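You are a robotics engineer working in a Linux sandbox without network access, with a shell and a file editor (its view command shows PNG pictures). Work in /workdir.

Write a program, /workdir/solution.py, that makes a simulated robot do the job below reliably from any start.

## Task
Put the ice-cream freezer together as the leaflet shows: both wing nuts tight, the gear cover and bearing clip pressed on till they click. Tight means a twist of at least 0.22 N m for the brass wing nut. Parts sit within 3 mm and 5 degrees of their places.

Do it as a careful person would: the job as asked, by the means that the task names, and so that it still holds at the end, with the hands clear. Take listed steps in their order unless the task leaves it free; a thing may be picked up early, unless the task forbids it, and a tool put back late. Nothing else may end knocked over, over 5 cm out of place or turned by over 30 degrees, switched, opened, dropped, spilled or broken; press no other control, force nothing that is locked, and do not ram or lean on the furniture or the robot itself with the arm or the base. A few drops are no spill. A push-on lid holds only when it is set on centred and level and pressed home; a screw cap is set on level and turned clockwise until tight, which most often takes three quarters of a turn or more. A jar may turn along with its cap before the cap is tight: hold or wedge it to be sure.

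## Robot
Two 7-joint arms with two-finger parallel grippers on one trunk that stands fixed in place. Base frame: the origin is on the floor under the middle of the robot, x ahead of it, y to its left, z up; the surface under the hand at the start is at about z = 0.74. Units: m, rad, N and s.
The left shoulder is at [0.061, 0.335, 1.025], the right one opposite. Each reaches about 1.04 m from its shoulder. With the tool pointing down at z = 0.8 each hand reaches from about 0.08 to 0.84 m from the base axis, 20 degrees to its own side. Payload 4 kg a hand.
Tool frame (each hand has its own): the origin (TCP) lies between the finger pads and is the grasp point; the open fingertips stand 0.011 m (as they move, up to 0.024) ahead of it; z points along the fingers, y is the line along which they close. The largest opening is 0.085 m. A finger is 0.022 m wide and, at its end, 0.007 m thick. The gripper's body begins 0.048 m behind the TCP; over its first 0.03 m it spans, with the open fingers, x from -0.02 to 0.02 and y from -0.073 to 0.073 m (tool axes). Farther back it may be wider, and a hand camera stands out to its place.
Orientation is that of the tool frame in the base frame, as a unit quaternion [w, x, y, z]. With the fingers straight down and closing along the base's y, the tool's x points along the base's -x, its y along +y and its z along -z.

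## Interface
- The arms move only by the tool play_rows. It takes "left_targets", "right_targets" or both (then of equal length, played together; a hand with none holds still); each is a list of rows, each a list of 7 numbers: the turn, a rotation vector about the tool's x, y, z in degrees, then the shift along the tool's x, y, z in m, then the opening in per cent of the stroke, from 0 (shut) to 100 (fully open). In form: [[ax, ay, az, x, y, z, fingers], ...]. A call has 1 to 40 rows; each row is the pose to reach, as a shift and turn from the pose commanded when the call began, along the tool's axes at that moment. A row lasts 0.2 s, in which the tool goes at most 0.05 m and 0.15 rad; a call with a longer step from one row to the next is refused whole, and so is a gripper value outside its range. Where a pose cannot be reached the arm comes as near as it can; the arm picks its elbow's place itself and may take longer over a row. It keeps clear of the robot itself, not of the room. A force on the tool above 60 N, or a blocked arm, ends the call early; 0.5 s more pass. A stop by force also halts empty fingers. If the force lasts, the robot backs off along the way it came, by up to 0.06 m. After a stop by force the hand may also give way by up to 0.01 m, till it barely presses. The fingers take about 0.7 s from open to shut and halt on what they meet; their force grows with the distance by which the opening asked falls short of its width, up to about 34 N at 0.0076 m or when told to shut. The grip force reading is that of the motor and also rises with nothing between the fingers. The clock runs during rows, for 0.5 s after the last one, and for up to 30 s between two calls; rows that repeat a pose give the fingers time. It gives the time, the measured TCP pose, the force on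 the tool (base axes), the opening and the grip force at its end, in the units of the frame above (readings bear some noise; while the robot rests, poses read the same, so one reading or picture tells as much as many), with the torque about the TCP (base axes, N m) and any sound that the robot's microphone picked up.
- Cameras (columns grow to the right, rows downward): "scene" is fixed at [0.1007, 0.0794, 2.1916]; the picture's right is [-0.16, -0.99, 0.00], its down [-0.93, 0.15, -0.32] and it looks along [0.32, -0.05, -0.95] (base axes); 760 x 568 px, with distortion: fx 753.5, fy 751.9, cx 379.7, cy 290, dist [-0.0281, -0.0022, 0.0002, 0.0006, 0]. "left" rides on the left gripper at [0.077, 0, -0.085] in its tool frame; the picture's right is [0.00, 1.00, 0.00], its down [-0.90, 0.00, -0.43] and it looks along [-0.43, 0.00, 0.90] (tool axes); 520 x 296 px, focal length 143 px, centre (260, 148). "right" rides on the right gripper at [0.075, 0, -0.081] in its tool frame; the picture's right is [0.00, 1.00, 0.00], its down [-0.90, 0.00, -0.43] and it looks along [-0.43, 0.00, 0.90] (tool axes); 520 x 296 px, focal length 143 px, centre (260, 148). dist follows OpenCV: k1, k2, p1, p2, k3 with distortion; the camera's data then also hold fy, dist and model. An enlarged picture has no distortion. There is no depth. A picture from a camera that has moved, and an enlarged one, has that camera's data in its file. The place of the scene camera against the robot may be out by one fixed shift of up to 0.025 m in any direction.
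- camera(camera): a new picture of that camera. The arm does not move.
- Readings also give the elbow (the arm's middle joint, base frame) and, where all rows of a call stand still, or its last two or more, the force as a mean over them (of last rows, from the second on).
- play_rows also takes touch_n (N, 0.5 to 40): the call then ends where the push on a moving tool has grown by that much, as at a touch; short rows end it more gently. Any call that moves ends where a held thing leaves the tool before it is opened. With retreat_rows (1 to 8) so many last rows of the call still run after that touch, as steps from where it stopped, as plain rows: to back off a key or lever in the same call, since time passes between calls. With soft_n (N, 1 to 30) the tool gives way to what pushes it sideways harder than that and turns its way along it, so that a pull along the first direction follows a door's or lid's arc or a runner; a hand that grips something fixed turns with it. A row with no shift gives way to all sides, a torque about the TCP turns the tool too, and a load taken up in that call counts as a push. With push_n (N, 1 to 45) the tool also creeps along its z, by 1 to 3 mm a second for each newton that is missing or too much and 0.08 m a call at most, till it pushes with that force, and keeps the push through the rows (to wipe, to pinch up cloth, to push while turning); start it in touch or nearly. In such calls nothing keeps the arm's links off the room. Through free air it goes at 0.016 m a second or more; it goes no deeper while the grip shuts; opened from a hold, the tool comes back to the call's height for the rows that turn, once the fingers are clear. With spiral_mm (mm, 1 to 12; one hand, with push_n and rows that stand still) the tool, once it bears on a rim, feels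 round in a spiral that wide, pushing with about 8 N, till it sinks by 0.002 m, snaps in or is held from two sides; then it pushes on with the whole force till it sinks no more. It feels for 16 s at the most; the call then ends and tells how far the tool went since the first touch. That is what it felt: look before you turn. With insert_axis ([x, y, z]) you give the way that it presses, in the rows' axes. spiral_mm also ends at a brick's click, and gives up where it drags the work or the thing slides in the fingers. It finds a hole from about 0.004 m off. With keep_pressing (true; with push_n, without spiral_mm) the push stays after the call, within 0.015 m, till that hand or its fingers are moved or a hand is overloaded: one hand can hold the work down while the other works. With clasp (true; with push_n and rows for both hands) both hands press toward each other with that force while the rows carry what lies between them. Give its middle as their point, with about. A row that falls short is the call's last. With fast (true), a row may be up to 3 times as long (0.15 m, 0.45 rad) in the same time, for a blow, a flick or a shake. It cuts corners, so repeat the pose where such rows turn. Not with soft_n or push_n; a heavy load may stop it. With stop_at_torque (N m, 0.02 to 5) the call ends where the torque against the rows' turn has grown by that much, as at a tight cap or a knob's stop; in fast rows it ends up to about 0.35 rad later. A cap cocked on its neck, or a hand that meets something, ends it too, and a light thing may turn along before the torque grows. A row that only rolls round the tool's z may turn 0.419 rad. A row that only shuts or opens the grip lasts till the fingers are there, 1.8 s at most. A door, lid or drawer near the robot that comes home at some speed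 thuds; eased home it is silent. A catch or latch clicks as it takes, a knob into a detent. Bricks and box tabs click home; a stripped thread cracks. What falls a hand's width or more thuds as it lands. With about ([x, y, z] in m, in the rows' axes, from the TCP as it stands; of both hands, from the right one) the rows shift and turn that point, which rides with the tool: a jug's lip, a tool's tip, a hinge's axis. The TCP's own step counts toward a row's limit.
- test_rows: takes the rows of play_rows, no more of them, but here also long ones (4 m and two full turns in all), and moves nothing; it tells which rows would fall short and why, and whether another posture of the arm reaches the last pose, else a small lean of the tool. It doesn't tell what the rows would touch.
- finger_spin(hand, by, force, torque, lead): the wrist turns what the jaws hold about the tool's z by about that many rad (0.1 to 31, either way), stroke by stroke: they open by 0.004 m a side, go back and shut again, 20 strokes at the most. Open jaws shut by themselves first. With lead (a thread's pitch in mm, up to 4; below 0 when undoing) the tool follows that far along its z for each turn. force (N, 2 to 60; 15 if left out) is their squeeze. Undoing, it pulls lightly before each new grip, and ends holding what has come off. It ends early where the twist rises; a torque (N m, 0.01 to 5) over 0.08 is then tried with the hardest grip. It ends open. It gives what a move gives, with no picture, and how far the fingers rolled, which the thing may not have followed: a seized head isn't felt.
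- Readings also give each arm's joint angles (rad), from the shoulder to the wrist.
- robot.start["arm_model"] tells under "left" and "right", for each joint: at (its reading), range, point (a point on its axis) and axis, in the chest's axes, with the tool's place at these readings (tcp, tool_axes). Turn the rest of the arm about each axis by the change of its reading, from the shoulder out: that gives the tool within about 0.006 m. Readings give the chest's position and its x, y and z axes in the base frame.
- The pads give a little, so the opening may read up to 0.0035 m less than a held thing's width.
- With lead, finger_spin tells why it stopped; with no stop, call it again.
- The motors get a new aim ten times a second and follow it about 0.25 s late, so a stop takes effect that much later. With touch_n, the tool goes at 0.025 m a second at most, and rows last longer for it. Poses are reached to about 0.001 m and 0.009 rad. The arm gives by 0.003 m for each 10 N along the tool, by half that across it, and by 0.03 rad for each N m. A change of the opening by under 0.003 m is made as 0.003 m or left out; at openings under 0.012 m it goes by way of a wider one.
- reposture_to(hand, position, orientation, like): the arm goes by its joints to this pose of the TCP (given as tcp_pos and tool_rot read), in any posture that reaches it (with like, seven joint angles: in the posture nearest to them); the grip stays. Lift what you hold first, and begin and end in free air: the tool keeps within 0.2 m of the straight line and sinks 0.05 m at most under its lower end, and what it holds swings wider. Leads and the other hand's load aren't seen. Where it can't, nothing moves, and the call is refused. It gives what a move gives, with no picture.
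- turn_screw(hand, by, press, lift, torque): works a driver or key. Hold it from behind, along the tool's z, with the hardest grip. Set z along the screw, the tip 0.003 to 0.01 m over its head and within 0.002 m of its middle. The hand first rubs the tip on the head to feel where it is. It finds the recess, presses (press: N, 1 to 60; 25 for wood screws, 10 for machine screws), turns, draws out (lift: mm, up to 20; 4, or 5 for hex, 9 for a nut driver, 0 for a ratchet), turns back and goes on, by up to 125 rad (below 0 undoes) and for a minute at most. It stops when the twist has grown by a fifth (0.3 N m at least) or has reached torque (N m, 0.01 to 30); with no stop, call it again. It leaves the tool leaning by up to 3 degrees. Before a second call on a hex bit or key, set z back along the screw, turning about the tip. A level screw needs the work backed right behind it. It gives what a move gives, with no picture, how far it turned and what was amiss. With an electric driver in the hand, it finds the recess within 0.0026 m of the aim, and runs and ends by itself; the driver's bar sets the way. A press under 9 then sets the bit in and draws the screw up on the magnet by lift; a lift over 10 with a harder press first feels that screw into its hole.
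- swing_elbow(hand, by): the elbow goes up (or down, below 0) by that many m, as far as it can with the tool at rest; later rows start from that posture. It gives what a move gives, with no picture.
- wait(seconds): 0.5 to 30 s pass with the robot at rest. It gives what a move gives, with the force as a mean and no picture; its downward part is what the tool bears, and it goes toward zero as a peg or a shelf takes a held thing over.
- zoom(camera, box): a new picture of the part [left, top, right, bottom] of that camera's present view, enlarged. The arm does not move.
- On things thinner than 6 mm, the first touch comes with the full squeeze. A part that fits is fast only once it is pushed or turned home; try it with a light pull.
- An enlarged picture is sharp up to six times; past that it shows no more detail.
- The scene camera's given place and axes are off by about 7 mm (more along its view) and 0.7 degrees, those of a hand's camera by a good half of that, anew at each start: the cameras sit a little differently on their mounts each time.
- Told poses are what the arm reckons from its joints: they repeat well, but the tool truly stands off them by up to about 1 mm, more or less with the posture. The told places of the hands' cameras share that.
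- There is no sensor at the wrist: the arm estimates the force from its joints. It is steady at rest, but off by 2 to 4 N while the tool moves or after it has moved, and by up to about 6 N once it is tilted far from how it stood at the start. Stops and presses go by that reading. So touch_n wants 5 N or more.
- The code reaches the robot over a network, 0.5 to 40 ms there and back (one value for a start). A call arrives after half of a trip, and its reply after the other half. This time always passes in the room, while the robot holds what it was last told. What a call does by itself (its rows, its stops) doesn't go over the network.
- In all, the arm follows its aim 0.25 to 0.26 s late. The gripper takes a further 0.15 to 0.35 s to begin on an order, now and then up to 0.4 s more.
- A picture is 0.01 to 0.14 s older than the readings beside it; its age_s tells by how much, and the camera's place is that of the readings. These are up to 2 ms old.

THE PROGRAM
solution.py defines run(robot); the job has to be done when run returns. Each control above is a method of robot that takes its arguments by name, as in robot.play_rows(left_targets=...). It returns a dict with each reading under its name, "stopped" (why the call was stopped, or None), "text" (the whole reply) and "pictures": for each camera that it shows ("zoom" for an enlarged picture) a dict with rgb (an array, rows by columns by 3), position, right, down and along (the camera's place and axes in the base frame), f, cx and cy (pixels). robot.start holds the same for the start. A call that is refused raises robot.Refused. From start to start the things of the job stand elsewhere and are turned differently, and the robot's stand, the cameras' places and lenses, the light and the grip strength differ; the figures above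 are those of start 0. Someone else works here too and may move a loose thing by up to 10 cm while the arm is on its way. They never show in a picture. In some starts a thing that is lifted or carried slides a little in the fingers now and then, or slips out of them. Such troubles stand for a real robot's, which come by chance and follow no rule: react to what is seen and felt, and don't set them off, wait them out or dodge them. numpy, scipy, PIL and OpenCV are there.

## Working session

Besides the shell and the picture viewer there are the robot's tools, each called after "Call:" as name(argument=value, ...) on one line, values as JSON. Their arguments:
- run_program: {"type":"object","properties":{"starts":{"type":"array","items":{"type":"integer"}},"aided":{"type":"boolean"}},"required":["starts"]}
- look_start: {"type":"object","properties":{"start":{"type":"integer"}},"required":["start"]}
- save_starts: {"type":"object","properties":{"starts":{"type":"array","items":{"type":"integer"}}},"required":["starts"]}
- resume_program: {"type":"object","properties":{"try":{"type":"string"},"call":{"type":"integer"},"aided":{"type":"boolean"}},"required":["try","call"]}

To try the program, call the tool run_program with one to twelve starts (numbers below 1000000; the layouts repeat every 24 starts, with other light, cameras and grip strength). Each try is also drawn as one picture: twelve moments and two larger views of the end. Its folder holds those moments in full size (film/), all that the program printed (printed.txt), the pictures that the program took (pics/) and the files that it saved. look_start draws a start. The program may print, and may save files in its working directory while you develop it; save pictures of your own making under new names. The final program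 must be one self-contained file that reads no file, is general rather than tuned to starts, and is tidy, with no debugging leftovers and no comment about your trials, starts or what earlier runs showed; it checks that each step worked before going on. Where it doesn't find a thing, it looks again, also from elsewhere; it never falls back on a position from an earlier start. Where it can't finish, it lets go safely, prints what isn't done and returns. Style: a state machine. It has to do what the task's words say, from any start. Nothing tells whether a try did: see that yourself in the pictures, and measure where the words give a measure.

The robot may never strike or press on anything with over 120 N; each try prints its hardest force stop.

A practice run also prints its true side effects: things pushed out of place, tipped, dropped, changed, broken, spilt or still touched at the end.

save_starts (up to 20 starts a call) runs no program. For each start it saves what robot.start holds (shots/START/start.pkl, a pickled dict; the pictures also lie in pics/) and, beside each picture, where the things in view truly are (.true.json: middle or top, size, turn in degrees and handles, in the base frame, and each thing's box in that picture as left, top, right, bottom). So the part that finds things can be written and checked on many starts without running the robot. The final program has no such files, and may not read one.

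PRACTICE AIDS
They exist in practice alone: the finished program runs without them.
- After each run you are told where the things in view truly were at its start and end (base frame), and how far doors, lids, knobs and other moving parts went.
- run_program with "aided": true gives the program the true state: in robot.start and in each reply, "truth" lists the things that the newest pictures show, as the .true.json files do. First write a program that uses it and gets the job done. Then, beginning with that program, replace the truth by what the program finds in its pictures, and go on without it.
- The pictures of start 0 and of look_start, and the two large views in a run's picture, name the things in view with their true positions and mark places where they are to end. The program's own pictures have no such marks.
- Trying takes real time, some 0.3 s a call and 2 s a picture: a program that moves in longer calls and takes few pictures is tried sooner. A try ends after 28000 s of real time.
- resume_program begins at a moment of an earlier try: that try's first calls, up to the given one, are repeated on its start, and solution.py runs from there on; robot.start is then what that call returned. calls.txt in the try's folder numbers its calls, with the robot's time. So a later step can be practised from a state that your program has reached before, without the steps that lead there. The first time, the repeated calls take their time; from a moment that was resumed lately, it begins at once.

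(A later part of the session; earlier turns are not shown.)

```bash
cd /workdir && cat src/e_search.py src/f_plan.py
```

```text
# ------------------------------------------------------------------------------------------------------------ search

# The hues of each material, in shade and in glare: log(red / green) and log(blue / green), less those of the table.
HUES = [("table", (0, 0)), ("steel", (0.14, 0.2)), ("blue", (-0.3, 0.6)), ("wood", (0.42, -0.25)), ("wood", (0.24, -0.07)),
        ("brass", (0.2, -0.6)), ("red", (1.0, 0.1))]
MATERIALS = ["table", "steel", "blue", "wood", "brass", "red", "black"]
FOUND = 0.43                    # the share of its edges that a thing must show in the overview
CELL = 2.0
MAP_X, MAP_Y = np.arange(330, 980, CELL), np.arange(-680, 760, CELL)


def draw_hull(image, pixels, value):
    cv2.fillConvexPoly(image, cv2.convexHull(np.clip(np.round(pixels), -9999, 9999).astype(np.int32)), value)


def materials_in(view):
    """For each pixel, which of the materials it may show."""
    tones = np.log(cv2.GaussianBlur(view.rgb.astype(np.float32), (0, 0), 0.8) + 8)
    tones = np.dstack([tones[..., 0] - tones[..., 1], tones[..., 2] - tones[..., 1], tones[..., 1]])
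    green = (tones[..., 0] < -0.01) & (tones[..., 1] < -0.08) & (tones[..., 1] > -0.45)
    tones -= np.median(tones[green], axis=0) if green.any() else 0
    nearest = np.argmin([norm(tones[..., :2] - np.float32(hue), axis=2) for _, hue in HUES], axis=0)
    shown = {name: np.array([name == other for other, _ in HUES])[nearest] for name in MATERIALS}
    shown["black"] = shown["steel"] & (tones[..., 2] < -0.45)
    return np.dstack([shown[name] for name in MATERIALS]).astype(np.float32)


def template(things, level):
    """How things look from above, with a margin of table: offsets in cells, heights, materials and weights."""
    half = 110
    heights, materials = np.zeros((2, 2 * half + 1, 2 * half + 1), np.float32)
    clouds = [(apply(inv(level) @ thing.pose @ solid.at, solid.skin()), solid.colour)
              for thing in things for solid in thing.shape.solids]
    for cloud, colour in sorted(clouds, key=lambda pair: pair[0][:, 2].max()):
        draw_hull(heights, cloud[:, 1::-1] / CELL + half, cloud[:, 2].max())
        draw_hull(materials, cloud[:, 1::-1] / CELL + half, MATERIALS.index(colour))
    distance, nearest = distance_transform_edt(heights == 0, return_indices=True)
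    cells = np.argwhere((distance == 0) | (distance > 1) & (distance < 4.5))
    materials = materials[tuple(cells.T)].astype(int)
    shares = np.sqrt(np.bincount(materials))
    shares[0] = shares[1:].sum()
    weights = (shares / shares.sum())[materials] / np.bincount(materials)[materials]
    return cells - half, 8 * np.round(heights[tuple(nearest)][tuple(cells.T)] / 8), materials, weights


class Search:
    """Finds parts on the table: the pictures are laid over each other at the heights of a part's top faces."""

    def __init__(self, views, known):
        self.views, self.known = views, []
        self.materials = [materials_in(view) for view in views]
        self.open = [np.ones(view.rgb.shape[:2], np.float32) for view in views]
        for view, mask in zip(views, self.open):
            for solid in hand_shape(round(view.width)).solids:
                draw_hull(mask, view.project(apply(view.tool @ solid.at, solid.corners)), 0)
        for thing in known:
            self.add(thing)

    def add(self, thing):
        self.known.append(thing)
        for view, mask in zip(self.views, self.open):
            for solid in thing.shape.solids:
                draw_hull(mask, view.project(apply(thing.pose @ solid.at, solid.skin())), 0)

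    def layer(self, height, material):
        """A map of how surely the material is seen at that height over the table."""
        total = np.zeros((len(MAP_X), len(MAP_Y), 2), np.float32)
        cell_to_room = np.array([[0, CELL, MAP_X[0]], [CELL, 0, MAP_Y[0]], [0, 0, TABLE + height], [0, 0, 1]])
        for view, materials, mask in zip(self.views, self.materials, self.open):
            lens = np.array([[view.focal, 0, view.centre[0]], [0, view.focal, view.centre[1]], [0, 0, 1]])
            x, y, z = view.camera[:3, 3]
            steep = np.outer(*(np.exp(-(offset / (z - TABLE - height) / 0.35) ** 2) for offset in (MAP_X - x, MAP_Y - y)))
            total += steep[..., None] * cv2.warpPerspective(
                np.dstack([materials[..., material] * mask, mask]), lens @ inv(view.camera)[:3] @ cell_to_room,
                total.shape[1::-1], flags=cv2.INTER_LINEAR | cv2.WARP_INVERSE_MAP)
        return total[..., 0] / (total[..., 1] + 0.002)

    def likely_places(self, thing, riders, count=5):
        """The best matches for a thing and what rides on it, as pairs of score and pose."""
        cells, heights, materials, weights = template([thing, *riders], thing.pose @ inv(thing.rest))
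        layers = {key: self.layer(*key) for key in set(zip(heights, materials))}
        symmetry = 1 if any(rider.kind is FRAME for rider in riders) else thing.symmetry
        yaws = np.arange(0, 360 / symmetry, np.clip(300 / thing.shape.size, 4, 15)) if symmetry else [0]
        half, scores = int(norm(cells, axis=1).max()) + 1, []
        for yaw in yaws:
            spots = np.round(cells @ pose(yaw=yaw)[:2, :2].T).astype(int) + half
            inner = outer = 0
            for (height, material), layer in layers.items():
                chosen = (heights == height) & (materials == material)
                kernel = np.zeros((2 * half + 1, 2 * half + 1), np.float32)
                np.add.at(kernel, tuple(spots[chosen].T), 2 * weights[chosen])
                match = cv2.filter2D(layer, -1, kernel, borderType=cv2.BORDER_CONSTANT)
                inner, outer = (inner + match, outer) if material else (inner, outer + match)
            scores.append(inner * outer)
        best, turn, places = np.max(scores, axis=0), np.argmax(scores, axis=0), []
        for _ in range(count):
            i, j = np.unravel_index(best.argmax(), best.shape)
            places.append((best[i, j], pose(MAP_X[i], MAP_Y[j], TABLE, yaw=yaws[turn[i, j]]) @ thing.rest))
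            cv2.circle(best, (int(j), int(i)), max(10, half // 2), 0, -1)
        return places

    def best_views(self, thing):
        shown = {view: view.shows(thing.points[::20], [other for other in self.known if other is not thing]).mean()
                 for view in self.views}
        seeing = [view for view in self.views if shown[view] > 0.6 * max(shown.values())]
        return sorted(seeing, key=lambda view: norm(view.camera[:2, 3] - thing.middle[:2]))[:3]

    def refit(self, thing, riders=()):
        return best_fit(thing, [thing.pose], self.best_views(thing), [*self.known, *riders], FLAT, COARSE[1:-1])

    def locate(self, thing, riders=()):
        """Moves the thing to its best match on the table and gives its share; zero if no match is good enough."""
        places, (best, share, found) = self.likely_places(thing, riders), (0.3, 0.0, thing.pose)
        for offsets in ((0,), (-7, 7)):
            for (score, where), x, y in product(places, offsets, offsets):
                thing.pose = shifted(where, x, y)
                if 0.8 * np.sqrt(score) > best and (seen := self.refit(thing, riders)) > max(FOUND, best / np.sqrt(score)):
                    best, share, found = seen * np.sqrt(score), seen, thing.pose
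            if share:
                break
        thing.pose = found
        return share


# ---------------------------------------------------------------------------------------------------------- planning

@dataclass(eq=False)
class Plan:
    arm: Arm
    grip: Grip
    hold: np.ndarray            # the tool's pose in the part's frame
    place: np.ndarray = None    # where the part goes
    cost: float = 0.0


def ways_to_hold(part):
    """Every grip with every heading and lean: the grips, the tool's poses in the part's frame, and their costs."""
    choices, frame = (part.fall.grips, inv(part.rest)) if part.fall else (part.kind.grips, np.eye(4))
    ways = []
    for grip, lean in product(choices, range(-45, 46, 5)):
        if abs(lean) <= grip.lean:
            aside = -np.clip(lean / 5, -grip.toe, grip.toe)
            leaned = pose(aside, z=11 * np.sin(np.radians(abs(lean))), pitch=lean) @ DOWN @ pose(z=-11 - advance(grip.width))
            cost = grip.cost + abs(lean) / (10 if lean < 0 else 5)
            ways += [(grip, frame @ pose(*grip.tips, yaw=heading) @ leaned, cost) for heading in grip.headings]
    grips, holds, costs = zip(*ways)
    return grips, np.array(holds), np.array(costs)


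class Room:
    """The things as a cloud of points, to tell how much room a hand has among them."""

    def __init__(self, things, exact, slack):
        clouds = [thing.points for thing in things]
        self.points = np.concatenate(clouds)
        self.slack = np.concatenate([np.full(len(cloud), 0.0 if thing in exact else slack)
                                     for thing, cloud in zip(things, clouds)])
        self.loose = self.slack > 0

    def cost(self, tool, grip):
        """For the hand coming straight down to this pose: infinite if it touches, small if it has room to spare."""
        hand = hand_shape(grip.width + grip.play, grip.width, True)
        if apply(tool, hand.points)[:, 2].min() < TABLE + 1:
            return np.inf
        near = norm(self.points[:, :2] - tool[:2, 3], axis=1) < 130 + 250 * norm(tool[:2, 2])
        points, slack, loose, least = self.points[near], self.slack[near], self.loose[near], 12.0
        for rise in (0, 10, 22, 36, 55, 80):
            local = apply(inv(shifted(tool, z=rise)), points)
            close = (np.abs(local[:, 0] - 22) < 100) & (np.abs(local[:, 1]) < 96) & (local[:, 2] < 48)
            gaps = hand.gap(local[close]) - slack[close]
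            if gaps.min(initial=1) < 0.5:
                return np.inf
            least = gaps[loose[close]].min(initial=least)
        return (12 - least) / 6


def raised(poses, height):
    return pose(z=height) @ poses


def slid(where, change):
    return shifted(where, *change[:2]) @ pose(yaw=change[2])


def would_suit(thing, where, suits):
    """What the test `suits` says with the thing standing there."""
    home, thing.pose = thing.pose, where
    verdict, thing.pose = suits(), home
    return verdict


def over_stud(tub_pose, x):
    """The upright tool over the nut on the stud at x."""
    return pose(*apply(tub_pose, (x, 0, NUT_ON + 60))) @ DOWN


@dataclass
class Planner:
    arms: list
    things: list
    slack: float                # how far the hand keeps from things whose places are not known exactly
    tried: list = ()            # the tool's poses at grasps that have come to nothing

    def can_take(self, part, among):
        """Whether a hand can get at the part with these things about it."""
        grips, holds, _ = ways_to_hold(part)
        picks, room = part.pose @ holds, Room({*among, part}, [part], self.slack)
        strain = np.min([arm.strain(picks) + arm.strain(raised(picks, 25)) for arm in self.arms], axis=0)
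        return any(room.cost(picks[way], grips[way]) < np.inf for way in np.flatnonzero(strain < np.inf))

    def move(self, part, places, entry):
        """The best way for one hand to take the part and bring it to one of the places, or None."""
        grips, holds, costs = ways_to_hold(part)
        picks, puts = part.pose @ holds, np.array(places)[None] @ holds[:, None]
        for tool in self.tried:
            costs = costs + 3 * (np.abs(picks - tool) < (0.4, 0.4, 0.4, 15)).all((1, 2))
        too_flat = np.where(puts[..., 2, 2] < -0.68, 0, np.inf)
        totals = np.array([(costs + arm.strain(picks) / 2 + arm.strain(raised(picks, 25)) / 2)[:, None] + too_flat
                           + arm.strain(puts) / 2 + arm.strain(raised(puts, entry + 6)) for arm in self.arms])
        fixed = [thing for thing in self.things if thing.done or thing is part.anchor]
        pick_room = Room(self.things, fixed + [part] if part.anchor else [part], self.slack)
        put_room = Room([thing for thing in self.things if thing is not part], fixed, self.slack)
        pick_cost = lru_cache(None)(lambda way: pick_room.cost(picks[way], grips[way]))
        best, weighed = None, 0
        for index in np.argsort(totals, axis=None):
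            arm, way, place = np.unravel_index(index, totals.shape)
            cost = totals[arm, way, place]
            if cost >= (best.cost if best else np.inf) or weighed > 300:
                break
            cost += pick_cost(way)
            if cost < (best.cost if best else np.inf):
                cost, weighed = cost + put_room.cost(puts[way, place], grips[way]), weighed + 1
                if cost < (best.cost if best else np.inf):
                    best = Plan(self.arms[arm], grips[way], holds[way], places[place], cost)
        return best

    def relocation(self, part, ground, suits=lambda: True):
        """A way to put the part down near the robot, at a free spot within the ground that `suits` accepts; or None."""
        if not self.can_take(part, self.things):
            return None
        cloud = np.concatenate([thing.points for thing in self.things if thing is not part])[::3]
        level = part.pose @ inv(part.rest)
        radius = norm(part.points[:, :2] - level[:2, 3], axis=1).max()
        rests = [pose(pitch=turn) @ part.rest for turn in part.fall.righting] if part.fall else []
        rests = [shifted(rest, z=-apply(rest, part.shape.points)[:, 2].min()) for rest in rests] or [part.kind.rest]
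        border, spots = ConvexHull(ground).equations, []
        for x, y in product(range(430, 760, 30), range(-480, 481, 30)):
            distance = norm(cloud[:, :2] - (x, y), axis=1)
            free = min(distance.min() - radius, distance[cloud[:, 2] > TABLE + 60].min() - 70)
            if free > 15 and -(border @ (x, y, 1)).max() > min(radius + 15, 60):
                spots.append((abs(y) + x - 3 * min(free, 50), x, y))
        for _, x, y in sorted(spots)[:25]:
            plan = self.move(part, [pose(x, y, TABLE, yaw=a) @ rest for a in ALL_ROUND for rest in rests], 20)
            if plan and would_suit(part, plan.place, suits):
                return plan
        return None

    def stretch(self, tool):
        return min(arm.stretch(tool) for arm in self.arms)

    def studs_in_reach(self, tub_pose, spare):
        return all(self.stretch(over_stud(tub_pose, x)) < REACH - spare for x in (STUD, -STUD))

    def leaves_room(self, tub):
        """Whether the tub lets the hands get at every part that lies beside it."""
        return all(self.can_take(part, [tub]) for part in self.things
                   if part.kind.grips and not (part.done or part.anchor) and norm((part.pose - tub.pose)[:2, 3]) < 200)

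    def shift(self, tub, suits=lambda: True):
        """The smallest slide and turn of the tub that `suits` accepts and that keeps both studs within reach, or None."""
        others = [thing for thing in self.things if not thing.done]
        room = Room(self.things, [thing for thing in self.things if thing.done and thing.kind is not NUT], 4)
        loose = Room(others, [], self.slack)
        cloud = loose.points[norm(loose.points[:, :2] - tub.pose[:2, 3], axis=1) < 260]
        grips, holds, costs = ways_to_hold(tub)
        costs, shifts = 3 * costs + [room.cost(tub.pose @ hold, grip) for grip, hold in zip(grips, holds)], []
        for change in product(range(45, -121, -15), range(-60, 61, 15), range(-90, 91, 15)):
            goal = slid(tub.pose, change)
            if self.studs_in_reach(goal, 12):
                clip = self.stretch(over_stud(goal @ pose(yaw=90), BEARING))
                shifts.append((np.hypot(*change[:2]) / 25 + abs(change[2]) / 30 + max(clip - 700, 0) / 25, change))
        for _, change in sorted(shifts)[:250]:
            path = np.array([slid(tub.pose, np.multiply(change, share)) for share in np.linspace(0, 1, 9)])
            gaps = [tub.shape.gap(apply(inv(where), cloud)).min(initial=99) for where in path]
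            if min(gaps) < min(10, gaps[0]) or not would_suit(tub, path[-1], lambda: suits() and self.leaves_room(tub)):
                continue
            totals = np.array([costs + arm.strain(raised(path[None] @ holds[:, None], 30)).max(1) for arm in self.arms])
            for index in np.argsort(totals, axis=None)[:20]:
                arm, way = np.unravel_index(index, totals.shape)
                if totals[arm, way] + max(loose.cost(where @ holds[way], grips[way]) for where in path[2::2]) < np.inf:
                    return Plan(self.arms[arm], grips[way], holds[way], path[-1])
        return None
```

```bash
cd /workdir && sed -n 1,330p src/g_job.py
```

```text
# ----------------------------------------------------------------------------------------------------------- the job

TOUCH = 7.0                             # N: the push that counts as a touch
HEAVY = 8.0                             # N: more than any part weighs
SEEN = 0.42                             # the share of its edges that a thing must show in a close picture
IN_HAND = (1, 0.3, 2, 0.5, 3, 0.5)      # how a part can slide between the fingers, in the tool frame
SURE = 0.5                              # the same before a part is put on it, and once it is in place
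TIGHT = 0.33                            # N m: what a nut must be measured to bear
MOST_TROUBLES = 8                       # in one step
LOOKOUTS = ((510, 450), (770, 450), (770, 270), (770, 90), (630, 30), (510, 90), (510, 270))
PARTS = (STAND, FRAME, LID, CAN, DASHER, CRANK, COVER, SCRAPER, GEAR, SPACER, CLIP, NUT)    # in the order of the search


class Job:
    """The state machine. Each state is a method that does one thing, checks it, and returns the next state."""

    def __init__(self, robot):
        self.robot = robot
        self.arms = [Arm(robot, "left"), Arm(robot, "right")]
        self.things, self.tried = [], []
        self.todo = [(step, places) for step in STEPS for places in step.places]
        self.ground = []            # places where things have stood, and which are therefore on the table
        self.finger_views = {}
        self.calibrated = False
        self.arm, self.part, self.plan = self.arms[0], None, None
        self.place = None           # where the part goes, in its base's frame; None if it is only moved aside
        self.origin = None          # where it can be put back, and on what
        self.troubles = self.surveys = self.attempts = 0

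    def run(self):
        state = self.wake
        while state:
            try:
                state = state()
            except (Trouble, ValueError, self.robot.Refused) as trouble:
                print(f"Trouble: {trouble}")
                self.troubles += 1
                state = self.recover if self.troubles <= MOST_TROUBLES else self.give_up

    # what the states share

    def find(self, kind):
        for thing in self.things:
            if thing.kind is kind:
                return thing
        raise Trouble(f"the {kind.name} was not found")

    def loose(self, kind):
        return [thing for thing in self.things if thing.kind is kind and not thing.done]

    def other(self, arm):
        return self.arms[1 - self.arms.index(arm)]

    @property
    def step(self):
        return self.todo[0][0]

    @property
    def base(self):
        return self.find(self.step.base)

    def safe_height(self, arm, tool):
        """The height at which the tool, turned like this, and its load pass over everything."""
        top = max([TABLE + 175] + [thing.points[:, 2].max() for thing in self.things if thing is not arm.load])
        hang = 25.0 if arm.load is None else -(apply(arm.load.local, arm.load.shape.points) @ tool[2, :3]).min()
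        return top + 20 + max(hang, 25.0)

    def travel(self, arm, goal, opening=None):
        """Goes to the goal with the other arm out of the way, unless that one is offering a part."""
        if self.other(arm).load is None:
            self.park(self.other(arm))
        self.arm = arm
        self.go(arm, goal, opening)

    def go(self, arm, goal, opening=None):
        """Goes up, across and down."""
        if norm((arm.pose - goal)[:3, 3]) < 2 and norm(turn_of(inv(arm.pose) @ goal)) < 1 and opening is None:
            return
        height = max(self.safe_height(arm, arm.pose), self.safe_height(arm, goal))
        corners = [shifted(end, z=height - end[2, 3]) for end in (arm.pose, goal) if end[2, 3] < height - 1]
        arm.move(*corners, goal, opening=opening)

    def park(self, arm):
        if norm(arm.pose - arm.parking) > 10:
            self.go(arm, arm.parking)

    def ease(self, arm):
        """Lifts the hand clear and parks it with the arm in an easy posture."""
        rise = self.safe_height(arm, arm.pose) + 50 - arm.pose[2, 3]
        if rise > 0:
            arm.play(arm.line(arm.pose, shifted(arm.pose, z=rise), 20))
        arm.unwind(arm.parking)

    def look_down_on(self, point, size, turned_like, higher=0.0):
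        """Looks at the point and its surroundings from above, past the hand and its load."""
        arm = self.arm
        around = [apply(pose(*point, yaw=a), (radius, 0, 0)) for a in range(0, 360, 45) for radius in (size / 3, size / 7)]
        self.travel(arm, arm.viewpoint(np.array([point, *around]), turned_like, self.safe_height(arm, turned_like) + higher))
        return arm.look(point, size)

    def see_tub(self, turned_like):
        """Finds the tub anew, since work on it may push it about."""
        tub = self.find(TUB)
        known, views = tub.pose, [self.look_down_on(apply(tub.pose, (0, 0, 125)), 270, turned_like, 15)]
        for offsets, enough in (((0,), 0.6), ((0, -12, 12), 0.5)):
            if best_fit(tub, [shifted(known, x, y) for x, y in product(offsets, offsets)], views, self.things, ROUND) > enough:
                return self.see_turn(views, 21)
        tub.pose = known
        raise Trouble("the tub is not where it was")

    def see_turn(self, views, most):
        """Finds how the tub is turned, up to so far from what is known. Leaves it as it is if the studs do not show."""
        tub, built = self.find(TUB), [thing.kind for thing in self.things if thing.done]
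        known, tub.shape = tub.pose, BRIDGE if FRAME in built else POSTS if built.count(SPACER) == 2 else EARS
        share = best_fit(tub, turned(known, range(-most, most + 1, 7)), views, self.things, (1, 1, 0, 0, 0, 4), COARSE[1:])
        tub.shape, tub.pose = TUB.shape, pose(*known[:3, 3], yaw=yaw_of(tub.pose if share > 0.52 else known))

    def height(self, goal):
        return self.arm.pose[2, 3] - goal[2, 3]

    def lower(self, goal, height, step):
        """Lowers the tool to that height above the goal, unless it meets something. Gives the height left."""
        for _ in range(4):
            before = self.height(goal)
            self.arm.glide(shifted(goal, z=height), step, touch_n=TOUCH)
            if self.height(goal) < height + 1.2 or before - self.height(goal) < 1:
                break
        return self.height(goal)

    def sink(self, seat, entries):
        """Lowers the held part to its seat, easing it in wherever it catches. Tells whether it got there."""
        arm = self.arm
        arm.heard, carrying = "", arm.force[2]
        for entry in (*entries, 0):
            for height, step in ((entry + 9, 5), (entry + 4, 2.5), (entry - 4, 1.5)):
                if self.height(seat) > height + 1 and self.lower(seat, height, step) > height + 1.5:
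                    break
            past = max(entry - 2.6, 2)
            if self.height(seat) > entry + 3 and not self.attempts:
                return False
            if self.height(seat) > past:
                arm.bear_down(12, self.height(seat) - past)
            if entry and (self.height(seat) > past or self.height(seat) > 3 and arm.force[2] > carrying + 6):
                arm.feel_round()
            if self.height(seat) > past + 1:
                return False
        return True

    def follow_slide(self):
        """Looks at the held part, and takes account of it if it has clearly slid or swung between the fingers."""
        arm, part = self.arm, self.part
        held, pads = part.pose, arm.pose @ pose(z=advance(arm.grip.width) + 3)
        views = [arm.look(part.middle, 2.2 * part.shape.size)]
        freedom, swings = (IN_HAND[:4] + (0, 0), (0,)) if part.kind is CLIP else (IN_HAND, (0, -7, 7, -15, 15))
        unmoved = fit(part, views, self.things, np.multiply(freedom, 0.05), FINE[2:], pads)
        guesses = [shifted(pads @ pose(pitch=swing) @ inv(pads) @ held, z=-drop)
                   for drop, swing in product((0, 3, 6, 10, 15), swings)]
        clearly = 0.03 if self.attempts else 0.09
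        if best_fit(part, guesses, views, self.things, freedom, FINE[1:], pads) < max(unmoved + clearly, SEEN):
            part.pose = held

    def let_go(self, anchor):
        arm, part = self.arm, self.part
        part.ride_on(anchor)
        arm.release()
        arm.move(shifted(arm.pose, z=max(30.0, part.points[:, 2].max() + 40 - arm.pose[2, 3])), step=20)

    # finding things

    def wake(self):
        """Moves the hands aside and finds, from its own fingers, how each camera sits."""
        for arm in self.arms:
            with suppress(self.robot.Refused):
                arm.unwind(arm.parking)
            self.park(arm)
        for arm in self.arms:
            arm.set_fingers(45)
            view, results = arm.look(apply(arm.pose, (0, 0, -3)), 60), []
            for offset in product((-6, 0, 6), repeat=3):
                arm.mount = rigid(arm.told_mount, CAMERA + offset)
                results.append((fit_mount(arm, [view], (2.5, 1.5, 1, 0.6, 0.4, 0.25)), arm.mount))
            share, arm.mount = max(results, key=lambda result: result[0])
            if share < 0.5:
                raise Trouble(f"the {arm.side} camera does not show the fingers")
            self.finger_views[arm] = [view]
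        return self.survey

    def survey(self):
        """Looks over the whole table for every part that is not yet in place, and again from other spots if one lacks."""
        views = []
        for _ in range(2):
            dx, dy = ((0, 0), (50, -60), (-40, 60))[self.surveys % 3]
            self.surveys += 1
            for arm, (x, y) in product(self.arms, LOOKOUTS):
                spot = np.array([x + dx, arm.sign * (y + dy), TABLE])
                self.travel(arm, arm.over(spot, pose(pitch=-20 if x > 600 else 0) @ DOWN, 1100), STROKE)
                views.append(arm.look(spot, 340))
            search = Search(views, [])
            self.find_tub(search)
            self.find_parts(search)
            if len(self.things) > sum(kind.count for kind in PARTS):
                break
        self.ground += [point[:2] for thing in self.things for point in thing.points if point[2] < TABLE + 2]
        return self.choose if self.calibrated else self.calibrate

    def find_tub(self, search):
        built = [thing for thing in self.things if thing.done]
        if not built:
            tub = Thing(TUB, pose(z=TABLE))
            if not search.locate(tub):
                raise Trouble("the tub was not found")
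            tub.pose = pose(*tub.pose[:3, 3], yaw=wrap(yaw_of(tub.pose) + 45, 180) - 45)
            tub.done, built = True, [tub]
            self.things.append(tub)
        else:
            tub, yaw = built[0], yaw_of(built[0].pose)
            if search.refit(tub, built[1:]) < 0.55 and not search.locate(tub, built[1:]):
                raise Trouble("the tub was not found again")
            tub.pose = pose(*tub.pose[:3, 3], yaw=yaw + wrap(yaw_of(tub.pose) - yaw, 180))
            self.see_turn(search.best_views(tub), 42)
        for thing in built:
            search.add(thing)

    def find_parts(self, search):
        """Looks for each part on the table, on the stand, and on the freezer if it was last there."""
        for kind in PARTS:
            perched = [thing for thing in self.loose(kind) if isinstance(thing.anchor, Thing) and thing.anchor.done]
            if kind is SCRAPER:
                perched += [Thing(kind, stand.pose @ at, stand) for stand in search.known if stand.kind is STAND
                            for at in ON_STAND]
            for _ in range(kind.count - sum(thing.kind is kind for thing in search.known)):
                shares = {thing: search.refit(thing) for thing in perched if thing not in search.known}
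                if max(shares.values(), default=0) < 0.6:
                    for fall in [None] * (kind is not SCRAPER) + kind.falls * self.calibrated:
                        thing = Thing(kind, pose(z=TABLE) @ (fall or kind).rest, fall=fall)
                        shares[thing] = search.locate(thing)
                if max(shares.values(), default=0) > FOUND:
                    search.add(max(shares, key=shares.get))
        self.things = search.known

    def calibrate(self):
        """Refines the cameras' mounts by looking at the tub with the wrist turned three ways."""
        tub = self.find(TUB)
        for arm in self.arms[::-1]:
            views, first = [], arm.mount
            for turn in (-120, 0, 120):
                self.travel(arm, pose(*tub.pose[:2, 3], 1010, yaw=arm.bearing(tub.pose @ DOWN) + turn) @ DOWN)
                views.append(arm.look(apply(tub.pose, (0, 0, 120)), 250))
            best_fit(tub, turned(tub.pose, (0, -10, 10)), views, (), FLAT, COARSE[:4])
            if fit_mount(arm, self.finger_views[arm], COARSE, tub, views) < 0.55:
                arm.mount = first
                raise Trouble("the tub is not where it was")
        self.calibrated = True
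        return self.choose

    # deciding

    def choose(self):
        """Picks the next thing to move, and the way to hold it."""
        if not self.todo:
            return self.finish
        planner = Planner([arm for arm in self.arms if arm.load is None], self.things, 4 if self.troubles < 3 else 1.5,
                          self.tried)
        for arm in planner.arms:
            if arm.cramped:
                self.ease(arm)
        if not self.choose_tub(planner):
            if self.choose_nut():
                return self.run_down
            if not self.choose_early(planner):
                self.choose_part(planner)
        if self.plan is None and not self.choose_neighbour(planner):
            raise Trouble(f"there is no way to take the {self.part.kind.name}")
        self.tried.append(self.part.pose @ self.plan.hold)
        self.attempts = 0
        return self.approach

    def choose_part(self, planner):
        step, base = self.step, self.base
        parts, entries = self.loose(step.kind), [entry for entry in self.todo if entry[0] is step]
        if not parts:
            raise Trouble(f"the {step.kind.name} was not found")
        if all(part.fall for part in parts):
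            part = self.part = parts[0]
            self.plan = planner.relocation(part, self.ground) if part.fall.righting else planner.move(part, [part.pose], 20)
            self.place = None
            return
        parts = [part for part in parts if part.anchor in self.arms] or [part for part in parts if not part.fall]

        def direct(part, places):
            return planner.move(part, [base.pose @ place for place in places], step.entries[0])

        plans = {(i, j): direct(part, entry[1]) for i, part in enumerate(parts) for j, entry in enumerate(entries)}
        costs = {pair: plan.cost if plan else 100 for pair, plan in plans.items()}
        i, j = min(plans, key=lambda pair: 1.01 * costs[pair] + costs.get((1 - pair[0], 1 - pair[1]), 0))
        self.todo.insert(0, self.todo.pop(j))
        self.part, self.plan = parts[i], plans[i, j]
        self.place = inv(base.pose) @ self.plan.place if self.plan else None
        if self.plan is None and step.kind is not SCRAPER:
            self.plan = planner.relocation(self.part, self.ground, lambda: direct(self.part, entries[j][1]))

    def choose_nut(self):
        """Picks a nut that already sits on a stud but is not yet tight."""
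        for nut, (index, (step, places)) in product(self.things, enumerate(self.todo[:2])):
            if nut.kind is step.kind is NUT and norm((self.find(TUB).pose @ places[0] - nut.pose)[:3, 3]) < 14:
                self.part, self.place = nut, places[0]
                self.todo.insert(0, self.todo.pop(index))
                nut.ride_on(self.base)
                nut.local[:2, 3] = self.place[:2, 3]
                return True
        return False

    def choose_tub(self, planner):
        """Picks the tub, to slide it a little, if it stands too far away or too close to a part."""
        tub = self.find(TUB)
        if self.step.kind not in (CAN, FRAME, NUT) or planner.studs_in_reach(tub.pose, 4) and planner.leaves_room(tub):
            return False
        self.part, self.plan, self.place = tub, planner.shift(tub), None
        return self.plan is not None

    def choose_neighbour(self, planner):
        """Picks a thing that keeps the hands from the part, to move it aside."""
        part, tub = self.part, self.find(TUB)
        for thing in sorted(self.things, key=lambda thing: norm(thing.middle - part.middle)):
            if thing is not part and thing.kind.grips and not thing.anchor and planner.can_take(
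                    part, [other for other in self.things if other is not thing and not (other.done and thing is tub)]):
                def free():
                    return roomy.can_take(part, self.things)
```

```bash
cd /workdir && sed -n 331,644p src/g_job.py
```

```text
                roomy = replace(planner, slack=planner.slack + 6)
                if plan := planner.shift(tub, free) if thing is tub else planner.relocation(thing, self.ground, free):
                    self.part, self.plan, self.place = thing, plan, None
                    return True
        return False

    def choose_early(self, planner):
        """Picks a later part that would be hard to get at under the frame and the crank, to move it aside now."""
        if self.step.kind is not FRAME:
            return False
        frame = Thing(FRAME, self.base.pose @ self.todo[0][1][0])
        crank = Thing(CRANK, frame.pose @ STEPS[-3].places[0][0] @ STEPS[-3].rests[0])
        frame.done = crank.done = True
        staying = [thing for thing in self.things if thing.done or thing.kind in (STAND, COVER, CLIP)]
        later = Planner(self.arms, staying + [frame, crank], 12)
        for step in STEPS[-2:]:
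            for part in self.loose(step.kind):
                def direct():
                    return later.move(part, [frame.pose @ place for place in step.places[0]], step.entries[0])
                if not direct() and (plan := planner.relocation(part, self.ground, direct)):
                    self.part, self.plan, self.place = part, plan, None
                    return True
        return False

    # taking a part

    def approach(self):
        """Brings the hand over the part, and looks until two pictures agree on where it lies."""
        arm, part, grip = self.plan.arm, self.part, self.plan.grip
        rise = max(30.0, part.points[:, 2].max() + 40 - (part.pose @ self.plan.hold)[2, 3])
        self.travel(arm, shifted(part.pose @ self.plan.hold, z=rise), grip.width + grip.play)
        arm.grip = grip
        for look in range(4):
            before = part.pose
            turns = (0, -15, 15, -30, 30) if look == 0 and part.kind in (SCRAPER, GEAR, NUT, CLIP) else (0,)
            guesses = [before @ inv(part.rest) @ pose(yaw=a) @ part.rest for a in turns]
            if best_fit(part, guesses, [arm.look(part.middle, 2.4 * part.shape.size)], self.things,
                        FLAT if part.symmetry else ROUND) < SEEN:
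                break
            if look and norm((part.pose - before)[:3, 3]) < 1:
                return self.grasp
            arm.move(shifted(part.pose @ self.plan.hold, z=rise - 6))
        raise Trouble(f"the {part.kind.name} is not where it was")

    def grasp(self):
        arm, part, giver = self.arm, self.part, self.other(self.arm)
        pick = part.pose @ self.plan.hold
        if self.lower(pick, 8, 5) > 10 or self.lower(pick, 0, 3) > 2.5:
            raise Trouble(f"the fingers met something on their way down to the {part.kind.name}")
        arm.set_fingers(0)
        if abs(arm.width - arm.grip.width) > 3.2:
            raise Trouble(f"the fingers did not close on the {part.kind.name}")
        if part.kind is TUB:
            return self.slide_tub
        self.origin = part.pose, part.anchor
        part.ride_on(arm)
        arm.load = part
        if giver.load is part:
            giver.release()
            giver.play([giver.pose @ pose(z=-170)] * 2)
            giver.unwind(giver.parking)
            stand = self.find(STAND)
            self.origin = min((stand.pose @ at for at in ON_STAND), key=lambda peg: arm.strain(peg @ self.plan.hold)), stand
        fit(part, [arm.look(part.middle, 2.2 * part.shape.size)], self.things,
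            FLAT if part.symmetry and part.kind is not GEAR else ROUND)
        return self.lift

    def lift(self):
        arm, part = self.arm, self.part
        upright = arm.pose
        if part.kind is SCRAPER and not part.fall:
            upright = pose(*part.pose[:3, 3], yaw=yaw_of(part.pose)) @ inv(part.local)
        resting = min(arm.force[2], 0)
        arm.move(shifted(upright, z=2), shifted(upright, z=7), step=10)
        if resting - arm.force[2] > HEAVY:
            arm.move(upright)
            self.let_go(self.origin[1])
            raise Trouble(f"the {part.kind.name} is caught on something")
        arm.move(shifted(upright, z=25), step=10)
        if part.fall and not part.fall.righting:
            return self.hand_over
        return self.set_down if self.place is None else self.aim

    def hand_over(self):
        """Turns a fallen part upright in the air, and offers it to the other hand."""
        arm, part = self.arm, self.part
        self.park(arm)
        self.follow_slide()
        hold = inv(part.local)
        turn = -90 * arm.sign - np.degrees(np.arctan2(hold[1, 2], hold[0, 2]))
        arm.unwind(pose(470, -60 * arm.sign, 1080, yaw=turn) @ rigid(hold[:3, :3], 0))
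        arm.cramped, part.fall = True, None
        return self.choose

    def slide_tub(self):
        """Eases the tub off the table by its wall, and slides it to where both studs are within reach."""
        arm, tub = self.arm, self.part
        hold = inv(tub.pose) @ arm.pose
        change = (*(self.plan.place - tub.pose)[:2, 3], wrap(yaw_of(self.plan.place) - yaw_of(tub.pose)))
        path = [slid(tub.pose, np.multiply(change, share)) @ hold for share in np.linspace(0, 1, 30)]
        arm.play([shifted(tool, z=5) for tool in path] + path[-1:] * 2)
        tub.pose = arm.pose @ inv(hold)
        tub.pose = pose(*tub.pose[:2, 3], TABLE, yaw=yaw_of(tub.pose))
        arm.release()
        self.see_tub(arm.pose)
        return self.choose

    # putting it down

    def aim(self):
        """Looks at the tub, and from straight above at what takes the part."""
        step, base = self.step, self.base
        seat = base.pose @ self.place @ inv(self.part.local)
        self.see_tub(seat)
        views = [self.look_down_on(apply(base.pose, spot), step.window, seat)
                 for spot in step.spots or [(*self.place[:2, 3], 175)]]
        guesses = [base.pose @ pose(yaw=a) for a in ((0, -18, 18, -36, 36) if base.kind is DASHER else (0,))]
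        freedom = (3, 3, 0, 0, 0, 4 if step.spots and base.kind is not CAN else 0)
        if best_fit(base, guesses, views, self.things, freedom, COARSE[2:]) < SURE:
            raise Trouble(f"the {base.kind.name} is not where it was")
        return self.insert

    def insert(self):
        arm, step, part = self.arm, self.step, self.part
        place = self.base.pose @ self.place
        self.travel(arm, shifted(place @ inv(part.local), z=step.entries[0] + 18))
        self.follow_slide()
        seat = place @ inv(part.local)
        arm.move(shifted(seat, z=step.entries[0] + 12))
        if self.sink(seat, step.entries):
            return self.release
        self.attempts += 1
        if self.attempts == 3:
            raise Trouble(f"the {part.kind.name} does not go in")
        arm.move(shifted(arm.pose, z=step.entries[0] + 12 - self.height(seat)), step=10)
        return self.aim

    def set_down(self):
        """Puts the part down on the table, at the planned spot and on its feet."""
        part = self.part
        self.lay(self.plan.place, None)
        if part.fall:
            part.pose, part.fall = pose(*part.middle[:2], TABLE, yaw=yaw_of(part.pose)), None
        if best_fit(part, [part.pose], [self.arm.look(part.middle, 2.4 * part.shape.size)], self.things) < SEEN:
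            raise Trouble(f"the {part.kind.name} is not where it was put down")
        return self.choose

    def put_back(self):
        self.lay(*self.origin)
        return self.survey

    def lay(self, where, anchor):
        arm, part = self.arm, self.part
        self.travel(arm, shifted(where @ inv(part.local), z=50))
        self.attempts += 1
        self.follow_slide()
        self.sink(where @ inv(part.local), (17,) if anchor else ())
        part.pose = where
        self.let_go(anchor)

    def release(self):
        self.let_go(self.base)
        return self.run_down if self.step.kind is NUT else self.check

    def press(self):
        """Presses the part home with the lowest spot of the fingertips, until it clicks."""
        arm, part = self.arm, self.part
        top = apply(part.pose, (0, 0, part.shape.points[:, 2].max()))
        tool = arm.within_reach(pose(*top, yaw=yaw_of(self.plan.place @ self.plan.hold)) @ DOWN @ pose(z=-11 - advance(0)))
        lowest = np.clip(-tool[2, :2] / 0.07, -1, 1) * (9.5, 6)
        tool = rigid(tool[:3, :3], top) @ pose(*-lowest, -11 - advance(0))
        self.travel(arm, shifted(tool, z=20), 0)
        self.lower(tool, 9, 5)
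        self.lower(tool, -10, 1.5)
        arm.bear_down(42, 10)
        arm.play([shifted(arm.pose, z=rise) for rise in (0, 5, 15, 25, 25)])
        if "snap" not in arm.heard:
            raise Trouble(f"the {part.kind.name} does not click home")
        return self.tick_off

    # the wing nuts

    def see_nut(self, turn=0.0):
        """Fits the nut on its stud, after the fingers have turned it by so much. Gives how far it has lagged behind."""
        nut = self.part
        expected = nut.pose @ pose(z=-PITCH * turn / 360, yaw=-turn)
        nut.screwed += turn
        if best_fit(nut, turned(expected, range(0, 180, 20)), [self.arm.look(nut.middle, 60)], self.things,
                    (1.5, 1.5, 1.5, 0, 0, 15), COARSE[3:]) < 0.62:
            nut.pose = expected
            raise Trouble("the wing nut is not where its stud was")
        lag = wrap(yaw_of(nut.pose) - yaw_of(expected) - 70, 180) + 70 if turn else 0
        nut.screwed -= lag
        return lag

    def behind_wings(self, angle, opening):
        """Sets the fingers round the nut, that far behind its wings. Gives how far the wrist can turn from there."""
        arm, nut = self.arm, self.part
        bearing = arm.bearing(nut.pose @ DOWN)
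        turn = wrap(yaw_of(nut.pose) + 90 + angle - bearing - 40, 180) + 40
        tool = pose(*nut.pose[:3, 3], yaw=bearing + turn) @ pose(z=12.5) @ DOWN @ pose(z=-11 - advance(opening))
        arm.roll(arm.coordinates(arm.pose)[3] - bearing - turn, 23)
        if self.lower(tool, 0, 3) > 2.5:
            raise Trouble("the fingers met something on their way down to the wing nut")
        arm.set_fingers(opening)
        return turn + 110

    def run_down(self):
        """Sweeps the wings round with half-closed fingers, and counts the turn until the nut is about to bear."""
        nut = self.part
        above = over_stud(self.base.pose, self.place[0, 3])
        arm = self.arm = min(self.arms, key=lambda arm: max(arm.stretch(above), REACH + (arm is not self.arm)))
        if self.troubles:
            self.see_tub(above)
        self.travel(arm, pose(*nut.pose[:3, 3]) @ pose(z=58) @ DOWN, 56)
        arm.grip, arm.cramped = NUT.grips[0], True
        self.see_nut()
        while nut.screwed < FREE_TURN - 12:
            turn = min(self.behind_wings(50, 38) - 21, 184, FREE_TURN - nut.screwed)
            nut.done = True             # from now on it is fast on the tub
            arm.roll(turn + 21, 23, PITCH * turn / 360)
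            arm.set_fingers(56)
            if self.see_nut(turn) > 25:
                break
        return self.tighten

    def tighten(self):
        """Turns the nut on in small steps, and measures the twist by how it falls when the fingers let go."""
        arm, nut = self.arm, self.part
        for attempt in range(8):
            self.behind_wings(75, 28)
            torques, turn = [], -37
            for step in [10] * 3 + [2] * 30:
                arm.roll(step, step)
                torques, turn = torques + [arm.torque], turn + step
                if arm.torque - np.percentile(torques, 35) > TIGHT + 0.08 + 0.015 * attempt:
                    break
            arm.set_fingers(56)
            borne = torques[-1] - arm.torque
            self.see_nut(max(turn, 0))
            if borne > TIGHT and nut.local[2, 3] < NUT_HOME + 2:
                nut.local = pose(*self.place[:2, 3], NUT_HOME, yaw=yaw_of(nut.local))
                self.let_go(self.base)
                return self.tick_off
            if turn > 50 and nut.screwed < FREE_TURN - 12:
                return self.run_down
        raise Trouble("the wing nut does not get tight")

    # checking

    def check(self):
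        """Looks whether the part sits in its place, and not higher or aside. One that does not is taken up again."""
        arm, part, step = self.arm, self.part, self.step
        part.pose = self.base.pose @ self.place @ step.rests[0]
        size = 2.4 * part.shape.size
        self.travel(arm, shifted(arm.pose, z=max(0, self.safe_height(arm, arm.pose) - arm.pose[2, 3])), 60)
        turned_like = arm.pose
        views = [arm.look(part.middle, size), self.look_down_on(part.middle, size, turned_like, 10)]
        self.see_tub(turned_like)
        place, freedom = self.base.pose @ self.place, (2, 2, 0, 25 * (step.kind is CRANK), 0, 4 * bool(step.kind.symmetry))
        shares, aside = [], (0, 0)
        for z in (10, 4.5, 0):
            guesses = [shifted(place @ rest, *xy, z) for rest in step.rests for xy in {(0, 0), aside}]
            shares.append(best_fit(part, guesses, views, self.things, freedom, COARSE[2:], place))
            aside = tuple((part.pose - place)[:2, 3])
        if shares[-1] < max(SURE, max(shares) - 0.05) or norm(aside) > 4.5:
            raise Trouble(f"the {part.kind.name} is not in its place")
        if step.kind is FRAME:
            part.pose = place
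        if step.kind is CAN:
            part.pose = pose(*part.pose[:3, 3], yaw=yaw_of(self.base.pose))
        return self.press if step.clicks and "snap" not in arm.heard else self.tick_off

    def tick_off(self):
        self.part.done = True
        self.todo.pop(0)
        self.troubles, self.tried = 0, []
        return self.choose

    def finish(self):
        for arm in self.arms:
            self.park(arm)
        print("The freezer is put together.")

    # when something has gone wrong

    def recover(self):
        """Gets the hands clear, puts back what they still hold, and starts again from a fresh look."""
        for arm in (self.arm, self.other(self.arm)):
            if arm.load is not None and not arm.holds:
                self.part.ride_on(None)
                if self.place is not None:      # it may have dropped into its place, so that is looked at too
                    self.part.anchor, self.part.local = self.base, self.place
            if arm.grip and not arm.holds:
                arm.release()
            if arm.cramped or arm is self.arm and not arm.holds:
                self.ease(arm)
        for arm in self.arms:
            if arm.holds:
                self.arm = arm
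                return self.put_back
        return self.survey if len(self.finger_views) == len(self.arms) else self.wake

    def give_up(self):
        """Lets go safely and says what is left undone."""
        with suppress(Trouble, ValueError, self.robot.Refused):
            if self.recover() == self.put_back:
                self.put_back()
                self.park(self.arm)
        print("Not done: " + ", ".join(step.kind.name for step, _ in self.todo))


def run(robot):
    Job(robot).run()
```

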